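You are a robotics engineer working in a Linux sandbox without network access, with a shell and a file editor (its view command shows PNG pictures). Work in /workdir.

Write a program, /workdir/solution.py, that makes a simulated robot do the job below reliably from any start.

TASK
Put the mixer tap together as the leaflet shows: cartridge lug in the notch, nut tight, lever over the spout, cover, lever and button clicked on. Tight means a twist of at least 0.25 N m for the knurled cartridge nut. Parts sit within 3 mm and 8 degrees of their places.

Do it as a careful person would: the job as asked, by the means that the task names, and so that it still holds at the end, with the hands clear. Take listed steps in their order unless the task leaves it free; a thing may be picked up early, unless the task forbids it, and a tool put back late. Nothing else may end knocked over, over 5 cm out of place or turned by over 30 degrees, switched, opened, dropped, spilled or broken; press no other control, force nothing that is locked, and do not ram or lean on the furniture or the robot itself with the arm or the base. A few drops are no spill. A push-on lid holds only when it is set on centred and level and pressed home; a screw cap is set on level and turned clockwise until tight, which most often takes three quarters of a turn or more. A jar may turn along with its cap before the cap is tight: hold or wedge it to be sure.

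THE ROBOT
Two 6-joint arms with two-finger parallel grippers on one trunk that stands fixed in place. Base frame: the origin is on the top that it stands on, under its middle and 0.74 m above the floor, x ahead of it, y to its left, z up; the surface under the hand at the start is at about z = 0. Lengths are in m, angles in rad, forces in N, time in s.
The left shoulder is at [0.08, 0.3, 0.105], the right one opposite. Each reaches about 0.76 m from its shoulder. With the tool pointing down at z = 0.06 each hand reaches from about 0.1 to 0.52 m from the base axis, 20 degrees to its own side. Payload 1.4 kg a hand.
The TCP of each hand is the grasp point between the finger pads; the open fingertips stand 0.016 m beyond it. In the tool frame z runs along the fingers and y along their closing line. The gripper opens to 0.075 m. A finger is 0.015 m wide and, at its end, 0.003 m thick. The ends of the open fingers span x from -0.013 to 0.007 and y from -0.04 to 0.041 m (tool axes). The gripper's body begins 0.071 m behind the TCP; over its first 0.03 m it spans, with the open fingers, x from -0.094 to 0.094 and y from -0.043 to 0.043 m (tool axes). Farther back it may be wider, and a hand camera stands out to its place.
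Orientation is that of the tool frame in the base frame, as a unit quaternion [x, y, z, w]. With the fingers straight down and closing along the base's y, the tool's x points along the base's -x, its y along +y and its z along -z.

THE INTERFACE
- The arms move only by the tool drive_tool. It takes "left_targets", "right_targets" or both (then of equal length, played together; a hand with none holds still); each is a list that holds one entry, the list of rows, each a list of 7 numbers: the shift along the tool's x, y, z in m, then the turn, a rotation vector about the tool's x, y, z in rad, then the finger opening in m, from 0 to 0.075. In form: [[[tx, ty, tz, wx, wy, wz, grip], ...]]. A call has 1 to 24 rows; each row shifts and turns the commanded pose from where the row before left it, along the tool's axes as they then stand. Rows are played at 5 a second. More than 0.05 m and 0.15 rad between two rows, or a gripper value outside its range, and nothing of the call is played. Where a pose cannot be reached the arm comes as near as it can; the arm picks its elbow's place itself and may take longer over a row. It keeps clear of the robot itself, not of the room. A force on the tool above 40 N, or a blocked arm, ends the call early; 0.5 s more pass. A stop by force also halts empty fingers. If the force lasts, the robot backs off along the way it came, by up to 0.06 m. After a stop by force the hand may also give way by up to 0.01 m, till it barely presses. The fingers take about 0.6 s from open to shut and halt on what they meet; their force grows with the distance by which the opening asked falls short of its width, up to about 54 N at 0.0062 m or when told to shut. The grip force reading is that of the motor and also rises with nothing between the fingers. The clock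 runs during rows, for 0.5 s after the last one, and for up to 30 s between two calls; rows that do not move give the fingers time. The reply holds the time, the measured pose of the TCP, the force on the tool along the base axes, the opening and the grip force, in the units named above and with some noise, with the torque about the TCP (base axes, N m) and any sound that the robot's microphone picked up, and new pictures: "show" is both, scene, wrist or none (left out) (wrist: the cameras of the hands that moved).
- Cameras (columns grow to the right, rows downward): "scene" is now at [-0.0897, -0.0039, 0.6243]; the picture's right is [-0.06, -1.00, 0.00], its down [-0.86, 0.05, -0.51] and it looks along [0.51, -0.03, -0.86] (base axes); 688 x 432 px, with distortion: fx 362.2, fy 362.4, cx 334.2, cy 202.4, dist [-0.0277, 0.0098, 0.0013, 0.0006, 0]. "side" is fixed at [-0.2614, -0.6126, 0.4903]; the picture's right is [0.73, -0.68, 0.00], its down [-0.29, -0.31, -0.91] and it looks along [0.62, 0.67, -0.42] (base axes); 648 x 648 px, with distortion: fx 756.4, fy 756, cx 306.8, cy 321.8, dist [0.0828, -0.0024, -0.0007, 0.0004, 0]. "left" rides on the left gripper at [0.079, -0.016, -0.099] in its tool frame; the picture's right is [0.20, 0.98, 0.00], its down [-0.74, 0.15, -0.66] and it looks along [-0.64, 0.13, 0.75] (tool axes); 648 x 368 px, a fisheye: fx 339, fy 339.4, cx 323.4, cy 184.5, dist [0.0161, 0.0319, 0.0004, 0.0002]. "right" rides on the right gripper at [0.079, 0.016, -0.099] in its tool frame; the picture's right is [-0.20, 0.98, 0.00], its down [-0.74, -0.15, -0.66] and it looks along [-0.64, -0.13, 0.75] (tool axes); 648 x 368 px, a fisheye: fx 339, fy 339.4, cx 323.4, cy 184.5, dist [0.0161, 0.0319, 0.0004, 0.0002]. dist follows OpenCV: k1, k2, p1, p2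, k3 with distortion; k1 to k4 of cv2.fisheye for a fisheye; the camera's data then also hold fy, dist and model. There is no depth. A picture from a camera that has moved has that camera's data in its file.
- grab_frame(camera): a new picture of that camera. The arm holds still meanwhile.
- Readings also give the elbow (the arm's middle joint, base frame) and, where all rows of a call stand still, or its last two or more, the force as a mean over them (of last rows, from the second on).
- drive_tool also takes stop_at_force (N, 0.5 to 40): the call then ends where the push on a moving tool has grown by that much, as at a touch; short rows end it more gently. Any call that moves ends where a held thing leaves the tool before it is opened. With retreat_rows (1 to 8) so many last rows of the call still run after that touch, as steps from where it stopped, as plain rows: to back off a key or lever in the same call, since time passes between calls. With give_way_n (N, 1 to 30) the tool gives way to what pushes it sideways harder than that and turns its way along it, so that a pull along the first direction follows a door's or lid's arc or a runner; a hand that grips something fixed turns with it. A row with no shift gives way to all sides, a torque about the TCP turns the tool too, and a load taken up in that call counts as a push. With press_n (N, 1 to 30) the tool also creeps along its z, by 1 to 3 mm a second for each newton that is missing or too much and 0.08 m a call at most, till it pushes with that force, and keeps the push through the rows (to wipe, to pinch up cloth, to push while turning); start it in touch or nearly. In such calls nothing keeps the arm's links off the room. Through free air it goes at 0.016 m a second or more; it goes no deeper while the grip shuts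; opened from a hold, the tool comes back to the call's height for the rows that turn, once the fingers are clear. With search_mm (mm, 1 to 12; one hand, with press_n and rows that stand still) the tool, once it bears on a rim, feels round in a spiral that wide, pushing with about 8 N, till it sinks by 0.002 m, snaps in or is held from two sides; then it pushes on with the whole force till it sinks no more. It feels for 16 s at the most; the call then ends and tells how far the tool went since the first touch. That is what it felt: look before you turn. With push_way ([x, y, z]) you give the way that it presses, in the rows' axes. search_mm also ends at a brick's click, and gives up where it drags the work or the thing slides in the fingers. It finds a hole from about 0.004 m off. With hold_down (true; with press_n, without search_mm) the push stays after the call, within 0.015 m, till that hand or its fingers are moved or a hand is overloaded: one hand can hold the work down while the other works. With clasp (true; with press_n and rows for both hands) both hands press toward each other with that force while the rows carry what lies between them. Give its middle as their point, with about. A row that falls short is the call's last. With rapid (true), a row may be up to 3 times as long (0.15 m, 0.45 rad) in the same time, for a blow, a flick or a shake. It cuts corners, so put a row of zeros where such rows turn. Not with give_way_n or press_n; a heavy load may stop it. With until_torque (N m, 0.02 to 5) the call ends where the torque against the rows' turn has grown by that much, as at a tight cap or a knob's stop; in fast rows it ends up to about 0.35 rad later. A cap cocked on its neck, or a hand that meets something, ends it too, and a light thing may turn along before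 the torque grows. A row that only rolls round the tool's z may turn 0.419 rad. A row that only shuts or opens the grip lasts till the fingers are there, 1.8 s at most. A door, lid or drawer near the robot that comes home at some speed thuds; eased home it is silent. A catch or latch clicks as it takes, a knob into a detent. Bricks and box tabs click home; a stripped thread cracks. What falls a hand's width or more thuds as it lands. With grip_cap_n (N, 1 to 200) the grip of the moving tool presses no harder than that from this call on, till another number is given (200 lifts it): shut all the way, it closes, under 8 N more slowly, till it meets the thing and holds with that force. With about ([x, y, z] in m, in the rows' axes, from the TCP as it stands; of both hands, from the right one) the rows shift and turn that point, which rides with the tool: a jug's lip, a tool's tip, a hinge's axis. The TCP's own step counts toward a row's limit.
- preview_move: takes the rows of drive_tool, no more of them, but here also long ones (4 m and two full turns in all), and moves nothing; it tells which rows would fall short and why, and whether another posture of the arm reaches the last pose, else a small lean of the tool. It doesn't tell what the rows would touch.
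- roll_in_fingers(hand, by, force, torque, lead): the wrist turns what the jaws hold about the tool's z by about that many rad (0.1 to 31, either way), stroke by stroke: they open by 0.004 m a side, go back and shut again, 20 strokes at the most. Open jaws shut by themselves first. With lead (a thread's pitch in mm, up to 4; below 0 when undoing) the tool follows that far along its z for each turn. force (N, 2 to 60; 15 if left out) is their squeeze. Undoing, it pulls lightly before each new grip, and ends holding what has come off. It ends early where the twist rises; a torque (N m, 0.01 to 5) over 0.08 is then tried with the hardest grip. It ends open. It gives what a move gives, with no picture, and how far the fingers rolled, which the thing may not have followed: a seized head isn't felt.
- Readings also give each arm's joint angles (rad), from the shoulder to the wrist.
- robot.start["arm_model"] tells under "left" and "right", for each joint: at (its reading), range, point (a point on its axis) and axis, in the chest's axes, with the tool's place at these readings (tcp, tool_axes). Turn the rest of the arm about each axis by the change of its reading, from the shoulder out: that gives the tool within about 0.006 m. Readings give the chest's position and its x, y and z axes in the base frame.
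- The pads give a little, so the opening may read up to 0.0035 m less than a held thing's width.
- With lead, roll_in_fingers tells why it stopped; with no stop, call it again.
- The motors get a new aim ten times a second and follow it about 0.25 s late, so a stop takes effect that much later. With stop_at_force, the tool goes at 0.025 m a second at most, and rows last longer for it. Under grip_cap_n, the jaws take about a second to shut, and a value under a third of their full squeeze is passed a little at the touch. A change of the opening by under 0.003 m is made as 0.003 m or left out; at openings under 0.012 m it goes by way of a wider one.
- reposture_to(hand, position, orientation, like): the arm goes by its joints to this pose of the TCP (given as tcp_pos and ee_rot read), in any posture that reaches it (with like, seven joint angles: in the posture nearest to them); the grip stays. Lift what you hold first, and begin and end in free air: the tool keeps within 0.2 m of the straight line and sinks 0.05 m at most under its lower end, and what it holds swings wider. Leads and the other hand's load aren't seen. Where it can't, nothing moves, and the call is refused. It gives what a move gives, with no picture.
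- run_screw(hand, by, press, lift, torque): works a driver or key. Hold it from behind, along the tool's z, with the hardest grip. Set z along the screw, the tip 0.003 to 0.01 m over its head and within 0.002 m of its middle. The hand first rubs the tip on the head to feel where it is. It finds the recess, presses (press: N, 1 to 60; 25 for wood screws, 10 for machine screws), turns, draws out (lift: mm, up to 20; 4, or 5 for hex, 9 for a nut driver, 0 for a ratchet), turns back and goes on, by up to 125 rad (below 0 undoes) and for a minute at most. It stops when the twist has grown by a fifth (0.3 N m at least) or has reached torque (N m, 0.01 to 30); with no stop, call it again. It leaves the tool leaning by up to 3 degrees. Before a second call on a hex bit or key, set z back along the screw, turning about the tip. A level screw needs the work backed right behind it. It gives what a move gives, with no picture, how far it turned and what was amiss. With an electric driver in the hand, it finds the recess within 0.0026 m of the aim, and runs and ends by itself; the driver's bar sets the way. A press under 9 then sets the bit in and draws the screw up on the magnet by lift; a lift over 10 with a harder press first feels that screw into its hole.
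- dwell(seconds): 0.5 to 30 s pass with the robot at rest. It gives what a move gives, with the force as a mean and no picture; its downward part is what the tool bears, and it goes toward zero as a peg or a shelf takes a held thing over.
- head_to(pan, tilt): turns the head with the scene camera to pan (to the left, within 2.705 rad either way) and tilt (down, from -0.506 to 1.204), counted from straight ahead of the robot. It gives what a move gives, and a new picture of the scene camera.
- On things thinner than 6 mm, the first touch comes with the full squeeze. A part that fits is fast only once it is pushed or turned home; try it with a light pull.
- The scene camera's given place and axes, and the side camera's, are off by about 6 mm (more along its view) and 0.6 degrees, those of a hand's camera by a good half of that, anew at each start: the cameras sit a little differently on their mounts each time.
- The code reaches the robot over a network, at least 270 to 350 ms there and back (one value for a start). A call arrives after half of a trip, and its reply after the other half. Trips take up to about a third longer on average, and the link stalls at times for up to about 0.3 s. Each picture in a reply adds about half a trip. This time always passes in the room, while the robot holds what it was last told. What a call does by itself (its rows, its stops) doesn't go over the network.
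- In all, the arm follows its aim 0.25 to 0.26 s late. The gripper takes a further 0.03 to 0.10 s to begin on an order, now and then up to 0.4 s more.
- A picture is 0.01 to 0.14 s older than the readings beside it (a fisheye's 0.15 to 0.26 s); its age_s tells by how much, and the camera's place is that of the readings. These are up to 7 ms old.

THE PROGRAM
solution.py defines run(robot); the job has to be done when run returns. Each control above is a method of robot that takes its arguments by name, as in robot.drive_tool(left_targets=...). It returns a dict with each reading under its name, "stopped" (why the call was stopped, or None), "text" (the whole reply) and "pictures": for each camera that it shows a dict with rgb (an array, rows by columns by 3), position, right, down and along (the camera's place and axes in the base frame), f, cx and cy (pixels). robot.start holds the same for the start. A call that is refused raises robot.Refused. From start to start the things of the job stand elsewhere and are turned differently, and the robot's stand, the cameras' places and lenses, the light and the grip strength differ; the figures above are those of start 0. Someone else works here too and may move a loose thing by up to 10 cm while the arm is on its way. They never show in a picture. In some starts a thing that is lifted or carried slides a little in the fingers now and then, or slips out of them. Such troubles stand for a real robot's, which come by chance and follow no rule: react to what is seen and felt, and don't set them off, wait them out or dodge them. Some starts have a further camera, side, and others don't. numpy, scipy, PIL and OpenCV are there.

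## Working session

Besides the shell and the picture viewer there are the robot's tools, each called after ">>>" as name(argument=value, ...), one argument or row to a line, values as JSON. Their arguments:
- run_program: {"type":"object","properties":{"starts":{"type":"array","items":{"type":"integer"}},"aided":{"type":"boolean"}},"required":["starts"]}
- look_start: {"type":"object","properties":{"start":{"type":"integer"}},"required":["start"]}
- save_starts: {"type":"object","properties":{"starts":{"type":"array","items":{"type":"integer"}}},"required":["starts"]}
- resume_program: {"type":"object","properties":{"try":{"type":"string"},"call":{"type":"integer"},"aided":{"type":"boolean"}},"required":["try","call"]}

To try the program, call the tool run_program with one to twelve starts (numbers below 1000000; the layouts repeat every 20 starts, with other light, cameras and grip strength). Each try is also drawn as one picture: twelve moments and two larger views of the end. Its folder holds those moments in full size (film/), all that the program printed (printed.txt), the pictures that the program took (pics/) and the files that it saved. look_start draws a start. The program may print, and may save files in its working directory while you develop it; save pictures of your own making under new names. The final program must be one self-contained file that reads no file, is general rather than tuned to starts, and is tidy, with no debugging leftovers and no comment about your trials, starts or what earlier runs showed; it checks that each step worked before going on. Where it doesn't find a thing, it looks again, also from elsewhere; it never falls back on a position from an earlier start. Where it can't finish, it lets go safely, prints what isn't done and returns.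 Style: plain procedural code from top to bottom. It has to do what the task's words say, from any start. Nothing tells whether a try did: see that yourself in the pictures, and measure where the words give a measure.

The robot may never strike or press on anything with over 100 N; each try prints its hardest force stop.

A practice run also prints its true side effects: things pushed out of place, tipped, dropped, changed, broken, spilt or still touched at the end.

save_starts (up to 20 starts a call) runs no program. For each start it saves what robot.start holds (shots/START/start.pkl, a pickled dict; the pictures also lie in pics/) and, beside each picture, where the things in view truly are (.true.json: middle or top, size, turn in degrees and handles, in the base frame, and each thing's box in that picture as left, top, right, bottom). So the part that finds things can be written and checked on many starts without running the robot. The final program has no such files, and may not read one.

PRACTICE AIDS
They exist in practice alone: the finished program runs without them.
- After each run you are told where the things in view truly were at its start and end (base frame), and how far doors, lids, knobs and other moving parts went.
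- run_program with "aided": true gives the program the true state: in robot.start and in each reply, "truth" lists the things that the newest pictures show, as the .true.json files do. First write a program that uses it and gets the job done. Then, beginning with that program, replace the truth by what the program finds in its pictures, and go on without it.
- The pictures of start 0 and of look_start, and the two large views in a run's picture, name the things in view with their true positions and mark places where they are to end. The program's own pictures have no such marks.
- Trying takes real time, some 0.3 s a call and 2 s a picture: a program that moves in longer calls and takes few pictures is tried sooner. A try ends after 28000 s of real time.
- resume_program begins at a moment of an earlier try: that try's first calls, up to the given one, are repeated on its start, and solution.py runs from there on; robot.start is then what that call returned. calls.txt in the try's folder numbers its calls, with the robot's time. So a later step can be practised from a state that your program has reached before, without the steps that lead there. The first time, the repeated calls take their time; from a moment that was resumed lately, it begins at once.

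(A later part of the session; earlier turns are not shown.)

```bash
cd /workdir; wc -l src/*.py; cat build.sh
```

```text
  151 src/a_frames.py
  145 src/b_shapes.py
  139 src/c_filter.py
  182 src/d_vision.py
   58 src/dbg.py
  222 src/e_motion.py
   84 src/f_plan.py
  180 src/g_steps.py
   30 src/x1.py
    8 src/x2.py
   12 src/x3.py
   11 src/x4.py
   19 src/x5.py
    6 src/x6.py
   16 src/x7.py
   18 src/x8.py
    5 src/x9.py
   32 src/xlib.py
 1318 total
#!/bin/bash
# build.sh exp.py -> solution.py with the dev layer
cd /workdir/src; cat [a-z]_*.py dbg.py "$@" > /workdir/solution.py
```

```bash
cd /workdir; cat src/a_frames.py src/b_shapes.py
```

```text
"""Puts the mixer tap together: seal, cartridge, nut, cover, lever, button and waste rod.

Edge models of the things are fitted to the pictures, and a Kalman filter keeps the poses of the things,
the cameras and the hands in agreement. Poses are 4 x 4 frames in metres; shapes are written in millimetres.
"""
import cv2
import numpy as np
from scipy.spatial import ConvexHull
from scipy.spatial.transform import Rotation

MM = 0.001
DEG = np.pi / 180
HANDS = ("left", "right")
RANDOM = np.random.default_rng(0)
NOW = {}  # the robot, its newest reply, and each hand's readings and aims
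PARENT, LOCAL = {}, {}  # what each frame hangs on (None: the table), and its pose there


class Trouble(Exception):
    """A step did not work out."""


# ---------------------------------------------------------------- frames

def shift(x=0.0, y=0.0, z=0.0):
    T = np.eye(4)
    T[:3, 3] = x, y, z
    return T


def turn(axis, angle):
    i, j = (axis + 1) % 3, (axis + 2) % 3
    T = np.eye(4)
    T[i, i] = T[j, j] = np.cos(angle)
    T[j, i] = np.sin(angle)
    T[i, j] = -T[j, i]
    return T


def nudge(d):
    """The frame of a shift d[:3] and a rotation vector d[3:]."""
    T = shift(*d[:3])
    T[:3, :3] = Rotation.from_rotvec(np.array(d[3:], float)).as_matrix()
    return T


def twist(T):
    return np.r_[T[:3, 3], Rotation.from_matrix(T[:3, :3]).as_rotvec()]


def inv(T):
    out = np.eye(4)
    out[:3, :3] = T[:3, :3].T
    out[:3, 3] = -T[:3, 3] @ T[:3, :3]
    return out


def put(T, points):
    return points @ T[:3, :3].T + T[:3, 3]


def adjoint(T):
    """Carries a small motion from the axes of T to the axes that T is given in."""
    A = np.zeros((6, 6))
    A[:3, :3] = A[3:, 3:] = T[:3, :3]
    A[:3, 3:] = np.cross(T[:3, 3], T[:3, :3].T).T
    return A


def heading(T):
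    return np.arctan2(T[1, 0], T[0, 0])


def tilt(T):
    return np.arccos(min(T[2, 2], 1.0))


def wrap(angle):
    return (angle + np.pi) % (2 * np.pi) - np.pi


def upright(x, y, z, yaw=0.0):
    return shift(x, y, z) @ turn(2, yaw)


def between(A, B, part):
    return A @ nudge(twist(inv(A) @ B) * part)


# ---------------------------------------------------------------- arms

SHOULDER = {"left": shift(0.06, 0.3, 0.105), "right": shift(0.06, -0.3, 0.105)}  # as the readings have them
JOINTS = (((0, 0, 0), 2, 0), ((0.02, 0, 0), 1, 0), ((0, 0, 0.264), 1, -90), ((0.245, 0, 0.06), 1, -90),
          ((0, 0, -0.0741), 0, 0), ((0, 0, 0), 2, 0))  # place on the link before, axis, angle at a reading of 0
DOWN = turn(1, np.pi)
TOOL = DOWN @ shift(0.0439, 0, 0.1663)
LOWEST = np.array([-2.5, -1.536, 0.035, -1.536, -1.536, -2.059])
HIGHEST = np.array([2.5, 2.059, 3.054, 1.536, 1.536, 2.059])


def links(hand, q):
    """The frames of the six links and of the tool."""
    T, out = LOCAL[hand + " shoulder"], []
    for (place, axis, zero), angle in zip(JOINTS, q):
        T = T @ shift(*place) @ turn(axis, angle + zero * DEG)
        out.append(T)
    return out + [T @ TOOL]


def tool_at(hand, q):
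    return links(hand, q)[6]


def jacobian(hand, q):
    """The motion of the tool for each joint, in the base's axes and about its origin."""
    frames = links(hand, q)
    axes = np.array([T[:3, joint[1]] for T, joint in zip(frames, JOINTS)])
    return np.vstack([np.cross([T[:3, 3] for T in frames[:6]], axes).T, axes.T])


def point_jacobian(hand, q):
    """The motion of the TCP for each joint."""
    return (adjoint(shift(*-tool_at(hand, q)[:3, 3])) @ jacobian(hand, q))[:3]


def read_pose(hand, q):
    """The tool pose that the robot reports at these joint readings."""
    return SHOULDER[hand] @ inv(LOCAL[hand + " shoulder"]) @ tool_at(hand, q)


def joints_for(hand, T):
    """The joint angles of a tool pose, elbow up; NaN where it is out of reach."""
    wrist = inv(LOCAL[hand + " shoulder"]) @ T @ inv(TOOL)
    x, y, z = wrist[:3, 3]
    swing = np.arctan2(y, x)
    R = turn(2, -swing) @ wrist
    pitch = np.arctan2(R[0, 2], R[2, 2])
    u, v = np.hypot(x, y) - 0.02 + 0.0741 * np.sin(pitch), z + 0.0741 * np.cos(pitch)
    span, upper, fore = np.hypot(u, v), 0.264, np.hypot(0.245, 0.06)
    if not 0.05 < span < upper + fore:
        return np.full(6, np.nan)
    shoulder = np.arctan2(u, v) - np.arccos((upper ** 2 + span ** 2 - fore ** 2) / (2 * upper * span))
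    elbow = np.arccos((span ** 2 - upper ** 2 - fore ** 2) / (2 * upper * fore)) + np.arctan2(0.06, 0.245)
    return np.array([swing, shoulder, elbow, pitch + np.pi - shoulder - elbow,
                     -np.arcsin(np.clip(R[1, 2], -1, 1)), np.arctan2(R[1, 0], R[1, 1])])


def joint_room(q):
    return -1.0 if np.isnan(q[0]) else min((q - LOWEST).min(), (HIGHEST - q).min())


# ---------------------------------------------------------------- shapes
# An edge point is a row: place, tangent, outward normal, facing (1: counts only on the near side, -1: only on
# the far side) and tint (the colour in which the inside exceeds the outside).

PLAIN, DARK, GREEN, GREY = (0, 0, 0), (-0.2, -0.2, -0.2), (-1, 1, 0), (-0.7, 0, 0.7)


def edge_rows(points, tangent, outward, facing, tint):
    rest = [np.broadcast_to(part, (len(points), np.shape(part)[-1])) for part in (tangent, outward, [facing], tint)]
    return np.hstack([points * MM] + rest)


def ring(radius, z, facing=0, tint=PLAIN, x=0.0, arc=(0, 360)):
    count = max(int((8 + 1.3 * radius) * (arc[1] - arc[0]) / 360), 3)
    a = (arc[0] + (arc[1] - arc[0]) * (np.arange(count) + 0.5) / count) * DEG
    outward = np.c_[np.cos(a), np.sin(a), 0 * a]
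    return edge_rows(outward * radius + [x, 0, z], np.c_[-np.sin(a), np.cos(a), 0 * a], outward, facing, tint)


def bar(a, b, outward=(0, 0, 0), facing=0, tint=PLAIN, spacing=4.0):
    a, b = np.array(a, float), np.array(b, float)
    length = np.linalg.norm(b - a)
    count = max(int(length / spacing), 2)
    return edge_rows(a + np.outer((np.arange(count) + 0.5) / count, b - a), (b - a) / length, outward, facing, tint)


def oblong(x0, x1, y, z, cut, facing, tint=PLAIN, spacing=8.0):
    return np.vstack([bar((x0 + cut, s * y, z), (x1 - cut, s * y, z), (0, s, 0), facing, tint, spacing) for s in (-1, 1)]
                     + [bar((x, cut - y, z), (x, y - cut, z), (s, 0, 0), facing, tint, spacing)
                        for s, x in ((-1, x0), (1, x1))])


def block(corners):
    return np.unique(ConvexHull(np.array(corners, float) * MM).equations.round(7), axis=0)


def box(x0, x1, y, z0, z1):
    return block([(x, s * y, z) for x in (x0, x1) for s in (-1, 1) for z in (z0, z1)])


def shape(edges=(), walls=(), tubes=(), blocks=()):
    """Walls (x, radius, z0, z1) give outlines; tubes (x, inner, outer, z0, z1) and blocks hide things and are solid."""
    return {"edges": np.vstack([np.zeros((0, 13)), *edges]), "walls": walls, "tubes": np.array(tubes) * MM,
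            "blocks": blocks}


def finger_shape(opening):
    edges, blocks = [], []
    for s in (-1, 1):
        outer = [(x, s * (opening / MM / 2 + y), z) for x, y, z in ((6.6, 2.2, 14), (7, 6.8, -12.9), (7.3, 21.7, -49.7))]
        inner = [(x, s * (opening / MM / 2 + y), z) for x, y, z in ((-4.8, -0.5, 13), (-16.6, -0.5, 0), (-55.4, 2.1, -43))]
        edges += [bar(outer[0], outer[1], (0, s, 0), 0, DARK, 2.2), bar(outer[1], outer[2], (0, s, 0), 0, DARK, 2.4)]
        if opening > 0.045:
            edges += [bar(inner[1], inner[2], (0, -s, 0), 1, DARK), bar(inner[0], inner[1], (0, -s, 0), 1, DARK)]
        levels = [[(x, s * (opening / MM / 2 + y), z) for x in (far, 8) for y in (-1, thick)]
                  for far, thick, z in ((-6, 3.5, 15.5), (-19, 6, 0), (-31, 8, -13), (-64, 24, -50), (-94, 26, -56), (-94, 26, -75))]
        blocks += [block(sum(levels[a:b], [])) for a, b in ((0, 3), (2, 4), (3, 6))]
    return shape(edges, blocks=blocks + [box(-94, 20, 50, -190, -68)])


TRAY = shape([oblong(-138.6, 138.6, 92.7, 11, 18, -1, GREEN), oblong(-138.6, 138.6, 93.6, 0, 18, 1, GREEN)],
             blocks=[box(-139, 139, 94, 0, 5)])
TRAY_FLOOR = 5 * MM
SHAPES = {
    "left tray": TRAY,
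    "right tray": TRAY,
    "tap": shape(
        [oblong(-64.7, 74.3, 79.5, 20.6, 4, -1, GREY), oblong(-64.7, 74.3, 79.5, 0, 4, 1, GREY),
         oblong(-64.7, 74.3, 79.5, 20.6, 4, 1), ring(18.9, 112, arc=(-160, 160)), ring(21, 112, arc=(-160, 160)),
         ring(28.6, 100, -1), ring(28.6, 99.7, 1), ring(27, 28.5), ring(5.1, 72, x=-44), ring(6.5, 72, -1, x=-44),
         bar((110.6, -10, 83), (110.6, 10, 83))] + [bar((30, s * 14.2, 74.2), (107, s * 14.2, 83)) for s in (-1, 1)],
        [(0, 21, 102, 111), (0, 24.9, 28, 92), (-44, 6.5, 40, 72)],
        [(0, 18.9, 21, 90, 112), (0, 18.9, 28.6, 96, 100), (0, 18.9, 24.9, 0, 100), (-44, 5, 6.5, 20, 72)],
        [box(-64.7, 74.3, 79.5, 0, 20.6), box(-44, -20, 3, 45, 70),
         block([(x, s * 14.2, z - d) for x, z in ((20, 74), (111, 83)) for s in (-1, 1) for d in (0, 22)])]),
    "seal": shape([ring(16.8, 12, -1), ring(6.5, 12), ring(16.8, 0, 1)], [(0, 16.8, 2, 10)], [(0, 6.5, 16.8, 0, 12)]),
    "cartridge": shape(
        [ring(17.6, 0, 1), ring(17.6, 11.5, 1), ring(17.6, 26.7), ring(12.2, 41.1), oblong(-4.2, 4.2, 4.2, 58, 1, -1),
         oblong(-4.2, 4.2, 4.2, 41.1, 1, 1), bar((-20.3, -2, 9.4), (-20.3, 2, 9.4)), bar((-17.6, -2, 23.7), (-17.6, 2, 23.7))]
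        + [bar((a * 4.2, b * 4.2, 43), (a * 4.2, b * 4.2, 56), spacing=3) for a in (-1, 1) for b in (-1, 1)]
        + [bar((-20.3, b * 3.3, 10.5), (-20.3, b * 3.3, 22.5), spacing=3) for b in (-1, 1)],
        [(0, 17.6, 2, 26), (0, 12.2, 29, 41)], [(0, 0, 17.6, 0, 26.7), (0, 0, 12.2, 0, 41.1)],
        [box(-4.2, 4.2, 4.2, 40, 58), box(-20.3, 0, 3.3, 9.4, 23.7)]),
    "nut": shape([ring(24.9, 23.7, -1), ring(12.6, 24.2), ring(25, 0, 1)], [(0, 25, 2, 21)], [(0, 12.6, 25, 0, 24)]),
    "cover": shape([ring(28.6, 0, 1), ring(28.6, 28.7), ring(26.2, 33.3), ring(13.3, 37)], [(0, 28.6, 2, 26)],
                   [(0, 13.3, 28.6, 0, 28.7), (0, 13.3, 26.2, 0, 33.3), (0, 13.3, 15, 0, 37)]),
    "lever": shape(
        [ring(21, 0, 1), ring(21, 21.7, arc=(35, 325)), ring(18, 24.7), ring(3.9, 31), bar((85.7, -7, 21.3), (85.7, 7, 21.3))]
        + [bar((22, s * 9.7, 21.3), (81, s * 9.7, 21.3)) for s in (-1, 1)]
        + [bar((22, s * 9.7, 16.2), (81, s * 9.7, 16.2), (0, s, 0), 1) for s in (-1, 1)],
        [(0, 21, 2, 19), (0, 3.9, 26, 30)], [(0, 0, 21, 0, 21.7), (0, 0, 18, 0, 24.7), (0, 0, 3.9, 0, 31)],
        [box(0, 85.7, 9.7, 16.2, 21.3)]),
    "button": shape([ring(9.3, 0, 1), ring(9.3, 9.6), ring(7.8, 11), ring(4.1, 11)], [(0, 9.3, 1, 8)],
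                    [(0, 0, 9.3, 0, 9.6), (0, 0, 7.8, 0, 11)]),
    "rod": shape([ring(4.9, 96), ring(6.7, 79.8, 1)], [(0, 2.4, 1, 78), (0, 6.7, 81, 93)],
                 [(0, 0, 6.7, 79.8, 96), (0, 0, 2.4, 0, 90)]),
    "rod stand": shape([ring(7.2, 34.4), ring(7.2, 0, 1)], [(0, 7.2, 2, 33)], [(0, 0, 7.2, 0, 34.4)]),
}
PARTS = ("seal", "cartridge", "nut", "cover", "lever", "button", "rod")


def outline(model, eye):
    """The edge points that can show from a viewpoint in the shape's axes."""
    rows = [model["edges"]]
    for x, radius, z0, z1 in model["walls"]:
        dx, dy = eye[0] / MM - x, eye[1] / MM
        for s in (-1, 1):
            a = np.arctan2(dy, dx) + s * np.arccos(radius / max(np.hypot(dx, dy), radius))
            out = np.array([np.cos(a), np.sin(a), 0])
            rows.append(bar(out * radius + [x, 0, z0], out * radius + [x, 0, z1], out, spacing=3.0))
    rows = np.vstack(rows)
    return rows[rows[:, 9] * np.sum(rows[:, 6:9] * (eye - rows[:, :3]), 1) >= 0]


def hidden(model, points, eye, skin=0.6 * MM):
    """Which points the shape hides from the eye, all in the shape's axes."""
    way = eye - points + 1e-12
    out = np.zeros(len(points), bool)
    for x, inner, outer, z0, z1 in model["tubes"]:
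        low, high = np.sort((np.array([[z0 + skin], [z1 - skin]]) - points[:, 2]) / way[:, 2], 0)
        flat, speed = points[:, :2] - [x, 0], np.sum(way[:, :2] ** 2, 1)
        nearest = -np.sum(flat * way[:, :2], 1) / speed
        miss = np.sum(flat ** 2, 1) - speed * nearest ** 2
        half = np.sqrt(np.maximum((outer - skin) ** 2 - miss, 0) / speed)
        enter, leave = np.maximum(np.maximum(low, nearest - half), 0), np.minimum(np.minimum(high, nearest + half), 1)
        bore = np.sqrt(np.maximum((inner + skin) ** 2 - miss, 0) / speed) if inner else -1
        out |= (leave > enter) & ((enter < nearest - bore) | (leave > nearest + bore))
    for planes in model["blocks"]:
        speed = way @ planes[:, :3].T
        cross = -(points @ planes[:, :3].T + planes[:, 3] + skin) / speed
        out |= np.where(speed > 0, cross, 1).min(1).clip(max=1) > np.where(speed < 0, cross, 0).max(1).clip(min=0)
    return out


def distance(model, points):
    """About how far the points, in the shape's axes, lie outside it."""
    out = np.full(len(points), 1.0)
    for x, _, outer, z0, z1 in model["tubes"]:
        side, end = np.hypot(points[:, 0] - x, points[:, 1]) - outer, np.maximum(z0 - points[:, 2], points[:, 2] - z1)
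        out = np.minimum(out, np.hypot(side.clip(min=0), end.clip(min=0)) + np.maximum(side, end).clip(max=0))
    for planes in model["blocks"]:
        out = np.minimum(out, (points @ planes[:, :3].T + planes[:, 3]).max(1))
    return out
```

```bash
cd /workdir; cat src/c_filter.py src/d_vision.py
```

```text
# ---------------------------------------------------------------- what is believed about the poses
# Each frame has six slots in one covariance. A hand's slots are joint errors: a fixed zero error, and a play
# that changes as the arm moves. The joints also yield to the arm's weight, and the first one has backlash.

FRAMES = [hand + kind for hand in HANDS for kind in ("", " zero", " shoulder", " camera", " fingers")]
FRAMES += ["scene camera", *SHAPES]
SLOTS = {name: slice(6 * i, 6 * i + 6) for i, name in enumerate(FRAMES)}
COVARIANCE = np.zeros((6 * len(FRAMES), 6 * len(FRAMES)))
JOINT_ERROR = {hand + kind: np.zeros(6) for hand in HANDS for kind in ("", " zero")}
ZERO_ERROR = np.array([0.5, 0.5, 0.7, 3.5, 1.4, 2.2]) * DEG
PLAY = np.array([0.09, 0.12, 0.07, 0.12, 0.08, 0.08]) * DEG
YIELD = np.array([0, 1.0, 0, 2.8, 3.2, 0]) * DEG  # for each metre that the TCP stands out from the joint
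BACKLASH = 0.13 * DEG


def spread(across, up, lean, yaw):
    """A covariance from standard deviations in millimetres and degrees."""
    return np.diag(np.array([across * MM, across * MM, up * MM, lean * DEG, lean * DEG, yaw * DEG]) ** 2)


def joint_error(hand):
    return JOINT_ERROR[hand] + JOINT_ERROR[hand + " zero"]


def yielding(hand, q):
    return -YIELD * point_jacobian(hand, q)[2]


def true_joints(hand):
    return NOW[hand + " joints"] + NOW[hand + " yield"] + NOW[hand + " slack"] * np.eye(6)[0] + joint_error(hand)


def pose(name):
    if name is None:
        return np.eye(4)
    return tool_at(name, true_joints(name)) if name in HANDS else pose(PARENT[name]) @ LOCAL[name]


def relative(name, other):
    return inv(pose(other)) @ pose(name)


def leverage(name):
    """How the errors in all slots move a frame, in the base's axes."""
    G = np.zeros((6, len(COVARIANCE)))
    while name is not None and name not in HANDS:
        G[:, SLOTS[name]] = adjoint(pose(name))
        name = PARENT[name]
    if name is not None:
        G[:, SLOTS[name]] = G[:, SLOTS[name + " zero"]] = jacobian(name, true_joints(name))
        G[:, SLOTS[name + " shoulder"]] = adjoint(LOCAL[name + " shoulder"])
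    return G


def relative_leverage(name, other):
    return adjoint(inv(pose(name))) @ (leverage(name) - leverage(other))


def doubt(name, other):
    """The covariance of a frame's pose against another's, in its own axes."""
    G = relative_leverage(name, other)
    return G @ COVARIANCE @ G.T


def believe(name, parent, local, covariance):
    """Starts the belief about a frame afresh."""
    PARENT[name], LOCAL[name] = parent, local
    COVARIANCE[SLOTS[name]] = COVARIANCE[:, SLOTS[name]] = 0
    loosen(name, covariance)


def loosen(name, covariance):
    COVARIANCE[SLOTS[name], SLOTS[name]] += covariance


def rehang(name, parent):
    """Hangs a frame on another parent, just where it is."""
    change = np.eye(len(COVARIANCE))
    change[SLOTS[name]] = relative_leverage(name, parent)
    COVARIANCE[:] = change @ COVARIANCE @ change.T
    PARENT[name], LOCAL[name] = parent, relative(name, parent)


def learn(G, prior, found, information):
    """Takes in that a pose with this leverage and prior covariance was found this far from the belief."""
    gain = np.linalg.solve(prior, G @ COVARIANCE).T
    step = gain @ found
    COVARIANCE[:] -= gain @ (prior - np.linalg.inv(np.linalg.inv(prior) + information)) @ gain.T
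    COVARIANCE[:] = (COVARIANCE + COVARIANCE.T) / 2
    for name in LOCAL:
        LOCAL[name] = LOCAL[name] @ nudge(step[SLOTS[name]])
    for name in JOINT_ERROR:
        JOINT_ERROR[name] += step[SLOTS[name]]


def take_reply(reply):
    """Notes the readings of a reply; the farther an arm has gone, the less is known of its play."""
    NOW["reply"] = reply
    for hand, side in zip(HANDS, (-1, 1)):
        a = reply[hand + "_joint angles"]
        q = np.array([side * a[0], a[1], a[3], a[4], side * (np.pi / 2 - a[5]), -side * a[6]])
        q += np.linalg.lstsq(np.vstack([point_jacobian(hand, q), 0.3 * np.eye(6)]),
                             np.r_[reply[hand + "_tcp_pos"] - read_pose(hand, q)[:3, 3], np.zeros(6)], rcond=None)[0]
        moved = q - NOW.get(hand + " joints", q)
        NOW[hand + " slack"] = np.clip(NOW.get(hand + " slack", 0) - moved[0], -BACKLASH, BACKLASH)
        NOW[hand + " yield"] = yielding(hand, q + joint_error(hand))
        keep = np.exp(-np.abs(moved).max() / 0.6 - 0.2 * np.minimum(np.abs(moved) / (0.4 * DEG), 1))
        JOINT_ERROR[hand] *= keep
        COVARIANCE[SLOTS[hand]] *= keep[:, None]
        COVARIANCE[:, SLOTS[hand]] *= keep
        loosen(hand, np.diag((1 - keep ** 2) * PLAY ** 2))
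        NOW[hand + " joints"], NOW[hand + " opening"] = q, reply[hand + "_gripper_width"]
        SHAPES[hand + " fingers"] = finger_shape(NOW[hand + " opening"])


def camera_frame(picture):
    u, _, v = np.linalg.svd(np.c_[picture["right"], picture["down"], picture["along"]])
    T = shift(*picture["position"])
    T[:3, :3] = u @ v
    return T


def begin(robot):
    """Sets up the beliefs about the robot. At the start the errors in the joints turn the tool but hardly shift it."""
    NOW["robot"] = robot
    pictures = robot.start["pictures"]
    believe("scene camera", None, camera_frame(pictures["scene"]), spread(5, 8, 0.6, 0.6))
    for hand in HANDS:
        believe(hand + " shoulder", None, SHOULDER[hand] @ shift(z=-0.0055) @ turn(1, -1.16 * DEG), spread(1.2, 1.2, 0.2, 0.2))
    take_reply(robot.start)
    for hand in HANDS:
        q, effect = NOW[hand + " joints"], np.zeros((len(COVARIANCE), 6))
        effect[SLOTS[hand + " zero"]] = np.diag(ZERO_ERROR)
        effect[SLOTS[hand + " shoulder"]][:3] = -point_jacobian(hand, q) * ZERO_ERROR
        COVARIANCE[:] += effect @ effect.T
        loosen(hand, np.diag(PLAY ** 2))
        believe(hand + " camera", hand, inv(read_pose(hand, q)) @ camera_frame(pictures[hand]), spread(2.5, 6, 0.3, 0.3))
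        believe(hand + " fingers", hand, np.eye(4), spread(0, 0, 0, 0))
        NOW[hand + " aim"], NOW[hand + " grip"] = q, NOW[hand + " opening"]
# ---------------------------------------------------------------- fitting the shapes to pictures

FOUND = 0.55  # the share of its edges that a thing has to show


def project(picture, points):
    """Pixels of points given in the camera's axes."""
    k = picture["dist"]
    x, y, z = np.moveaxis(points, -1, 0)
    r = np.hypot(x, y) + 1e-9
    if picture["model"] == "fisheye":
        t = np.minimum(np.arctan2(r, z), 1.6)
        t2 = t * t
        scale = t * (1 + t2 * (k[0] + t2 * (k[1] + t2 * (k[2] + t2 * k[3])))) / r
        u, v = x * scale, y * scale
    else:
        x, y = x / np.maximum(z, r / 2), y / np.maximum(z, r / 2)
        r2 = x * x + y * y
        scale = 1 + r2 * (k[0] + r2 * (k[1] + r2 * k[4]))
        u = x * scale + 2 * k[2] * x * y + k[3] * (r2 + 2 * x * x)
        v = y * scale + 2 * k[3] * x * y + k[2] * (r2 + 2 * y * y)
    return np.stack([u * picture["f"] + picture["cx"], v * picture["fy"] + picture["cy"]], -1)


def inside(picture, pixels, border=4):
    height, width = picture["rgb"].shape[:2]
    return np.all((pixels > border) & (pixels < [width - 1 - border, height - 1 - border]), -1)


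def colours(picture, pixels, blur):
    if blur not in picture:
        picture[blur] = cv2.GaussianBlur(picture["rgb"].astype(np.float32), (0, 0), blur)
    return cv2.remap(picture[blur], pixels.astype(np.float32), None, cv2.INTER_LINEAR, borderMode=cv2.BORDER_REPLICATE)


def unhidden(camera, name, points):
    """Which of these points, in the base frame, no other thing and no arm hides from the camera."""
    eye = pose(camera)[:3, 3]
    clear = np.ones(len(points), bool)
    for other in SHAPES:
        if other in LOCAL and other != name and "tray" not in other:
            T = inv(pose(other))
            clear &= ~hidden(SHAPES[other], put(T, points), put(T, eye), -0.5 * MM)
    for hand in HANDS:
        if camera != hand + " camera":
            balls = arm_balls(hand, true_joints(hand), 0)[:ARM_BALLS]
            way, to = eye - points, balls[:, None, :3] - points
            along = (np.sum(to * way, 2) / np.sum(way * way, 1)).clip(0, 1)
            clear &= np.all(np.linalg.norm(to - along[..., None] * way, axis=2) > balls[:, 3:], 0)
    return clear


def visible_edges(picture, camera, name, seen):
    """The edge points of a shape that show if it has the pose `seen` in the camera's axes."""
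    eye = inv(seen)[:3, 3]
    rows = outline(SHAPES[name], eye)
    rows = rows[inside(picture, project(picture, put(seen, rows[:, :3])))]
    if "fingers" not in name:
        rows = rows[~hidden(SHAPES[name], rows[:, :3], eye)]
    return rows[unhidden(camera, name, put(pose(camera) @ seen, rows[:, :3]))]


def edge_pixels(picture, views, d):
    """For views (pose, edge points) moved by d: the pixels, their outward normals, how they move with d, and tints."""
    out = []
    for i, (seen, rows) in enumerate(views):
        seen = seen @ nudge(d[6 * i:6 * i + 6])
        pixels = project(picture, put(seen, rows[:, :3]))
        step = np.stack([project(picture, put(seen, rows[:, :3] + 1e-5 * e)) - pixels for e in np.eye(3)], 2) / 1e-5
        normals = np.einsum("nij,nj->ni", step, rows[:, 3:6])[:, ::-1] * [1, -1]
        normals /= np.linalg.norm(normals, axis=1, keepdims=True) + 1e-9
        normals *= np.where(np.einsum("ni,nij,nj->n", normals, step, rows[:, 6:9]) < 0, -1, 1)[:, None]
        slope = np.zeros((len(rows), 2, len(d)))
        slope[..., 6 * i:6 * i + 6] = np.concatenate([step, np.cross(rows[:, None, :3], step)], 2)
        out.append((pixels, normals, slope, rows[:, 10:]))
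    return [np.concatenate(parts) for parts in zip(*out)]


def tint_agrees(inner, outer, tint):
    change = np.sum(np.log((inner + 12) / (outer + 12)) * tint, -1)
    return np.where(tint.any(-1), (change / 0.12).clip(0, 1), 1)


def edge_strength(picture, pixels, normals, tint, width):
    """How well the picture shows an edge at these pixels, give or take the width."""
    inner, outer = (colours(picture, pixels + s * width * normals, width / 2) for s in (-1, 1))
    contrast = np.sum((inner - outer) ** 2, -1) / ((inner + outer).mean(-1) / 2 + 40) ** 2
    return contrast / (contrast + 0.06) * tint_agrees(inner, outer, tint)


def probe(picture, pixels, normals, tint, reach):
    """The edges that the picture shows along each normal: their offsets and their strengths."""
    steps = np.arange(-reach - 3, reach + 3.1, 0.5)
    lines = pixels[:, None] + steps[:, None] * normals[:, None]
    profile = sum(colours(picture, lines + t * (normals[:, ::-1] * [1, -1])[:, None], 0.7) for t in (-1.2, 0, 1.2)) / 3
    slope = np.linalg.norm(profile[:, 2:] - profile[:, :-2], axis=2)
    a, b, c = slope[:, 4:-6], slope[:, 5:-5], slope[:, 6:-4]
    contrast = (b / (profile[:, 6:-6].mean(2) + 40)) ** 2
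    strength = np.where((b > a) & (b >= c), contrast / (contrast + 0.01), 0)
    offsets = steps[6:-6] + 0.25 * np.clip((c - a) / (2 * b - a - c + 1e-6), -1, 1)
    return offsets, strength * tint_agrees(profile[:, 1:-11], profile[:, 11:-1], tint[:, None])


def refine(picture, views, prior, d, widths):
    """Moves views onto the nearest edges. Gives a score, the move, the edges' information and which were found."""
    stiffness = np.linalg.inv(prior)
    pixels, normals, slope, tint = edge_pixels(picture, views, d)
    offsets, strength = probe(picture, pixels, normals, tint, int(2 * widths[0] + 2))
    J, step = np.einsum("ni,nij->nj", normals, slope), np.zeros(len(d))
    for width in np.repeat(widths, 3):
        near = strength * np.exp(-0.5 * ((offsets - (J @ step)[:, None]) / width) ** 2)
        total = near.sum(1) + 1e-12
        weight = total / (total + 0.15) / (2 * width ** 2)
        information = J.T @ (J * weight[:, None])
        step = np.linalg.solve(information + stiffness, J.T @ (weight * np.sum(near * offsets, 1) / total) - stiffness @ d)
    d = d + step
    return np.log1p(total / 0.15).sum() - 0.7 * d @ stiffness @ d, d, information, total / (total + 0.15)


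def likely_moves(picture, views, prior, count=6):
    """Draws moves of the views from their prior and keeps those that best meet the picture's edges."""
    found = edge_pixels(picture, views, np.zeros(len(prior)))
    pixels, normals, slope, tint = (part[::len(part) // 160 + 1] for part in found)
    root = np.linalg.cholesky(prior)
    _, sizes, ways = np.linalg.svd((slope @ root).reshape(-1, len(prior)) / np.sqrt(len(pixels)), full_matrices=False)
    root, sizes = root @ ways[sizes > 0.2].T, sizes[sizes > 0.2]
    slope = (slope @ root).reshape(2 * len(pixels), -1).T
    draws, reach = np.zeros((1, len(sizes))), 1.6 * sizes.max(initial=0)
    while reach > 1.2:
        width = float(np.clip(np.round(reach / 3), 2, 5))
        scatter = np.minimum(reach / sizes, 1.6) * RANDOM.uniform(0.5, 1.2, (1000, 1))
        draws = np.vstack([draws, draws[np.arange(1000) % len(draws)] + RANDOM.normal(0, scatter)])
        moved = pixels + (draws @ slope).reshape(len(draws), -1, 2)
        score = edge_strength(picture, moved, normals, tint, width).sum(1) - 1.5 * np.linalg.norm(draws, axis=1)
        kept = []
        for i in np.argsort(-score)[:150]:
            if len(kept) < 20 and np.all(np.linalg.norm((draws[kept] - draws[i]) * sizes, axis=1) > width):
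                kept.append(i)
        draws, reach = draws[kept], min(reach / 2, 5.0)
    return [np.zeros(len(prior))] + list(draws[:count] @ root.T)


def fit(picture, camera, names):
    """Fits things to a picture together and learns from it. Gives, for those in view, the share of edges found."""
    views = {name: (relative(name, camera), visible_edges(picture, camera, name, relative(name, camera)))
             for name in names if name in LOCAL}
    names = [name for name in views if len(views[name][1]) >= 12]
    if not names:
        return {}
    views = [views[name] for name in names]
    G = np.vstack([relative_leverage(name, camera) for name in names])
    prior = G @ COVARIANCE @ G.T + np.kron(np.eye(len(names)), spread(0.2, 0.2, 0.15, 0.15))
    tries = [refine(picture, views, prior, d, (2.0, 1.3)) for d in likely_moves(picture, views, prior)]
    d = max(tries, key=lambda result: result[0])[1]
    for widths in ((1.3, 1.0), (0.8,)):
        views = [(seen, visible_edges(picture, camera, name, seen @ nudge(move)))
                 for name, (seen, _), move in zip(names, views, d.reshape(-1, 6))]
        if not any(len(rows) for _, rows in views):
            return {}
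        _, d, information, found = refine(picture, views, prior, d, widths)
    found = np.split(found, np.cumsum([len(rows) for _, rows in views]))
    shares = {name: part.sum() / (len(part) + 1) for name, part in zip(names, found)}
    if min(shares.values()) > FOUND:
        learn(G, prior, d, information)
        return shares
    return {**shares, **fit(picture, camera, [name for name in names if shares[name] > min(shares.values())])}


def photograph(camera):
    return NOW["robot"].grab_frame(camera=camera)["pictures"][camera]


def look(camera, *names, picture=None):
    """Takes a picture and fits in it first what stands about, then each of these things."""
    picture = picture or photograph(camera)
    standing = [name for name in ("tap", "left tray", "right tray", *PARTS) if PARENT.get(name) not in HANDS]
    shares = fit(picture, camera + " camera", [name for name in standing if name not in names])
    for name in names:
        shares[name] = fit(picture, camera + " camera", [name]).get(name, 0.0)
    return shares
```

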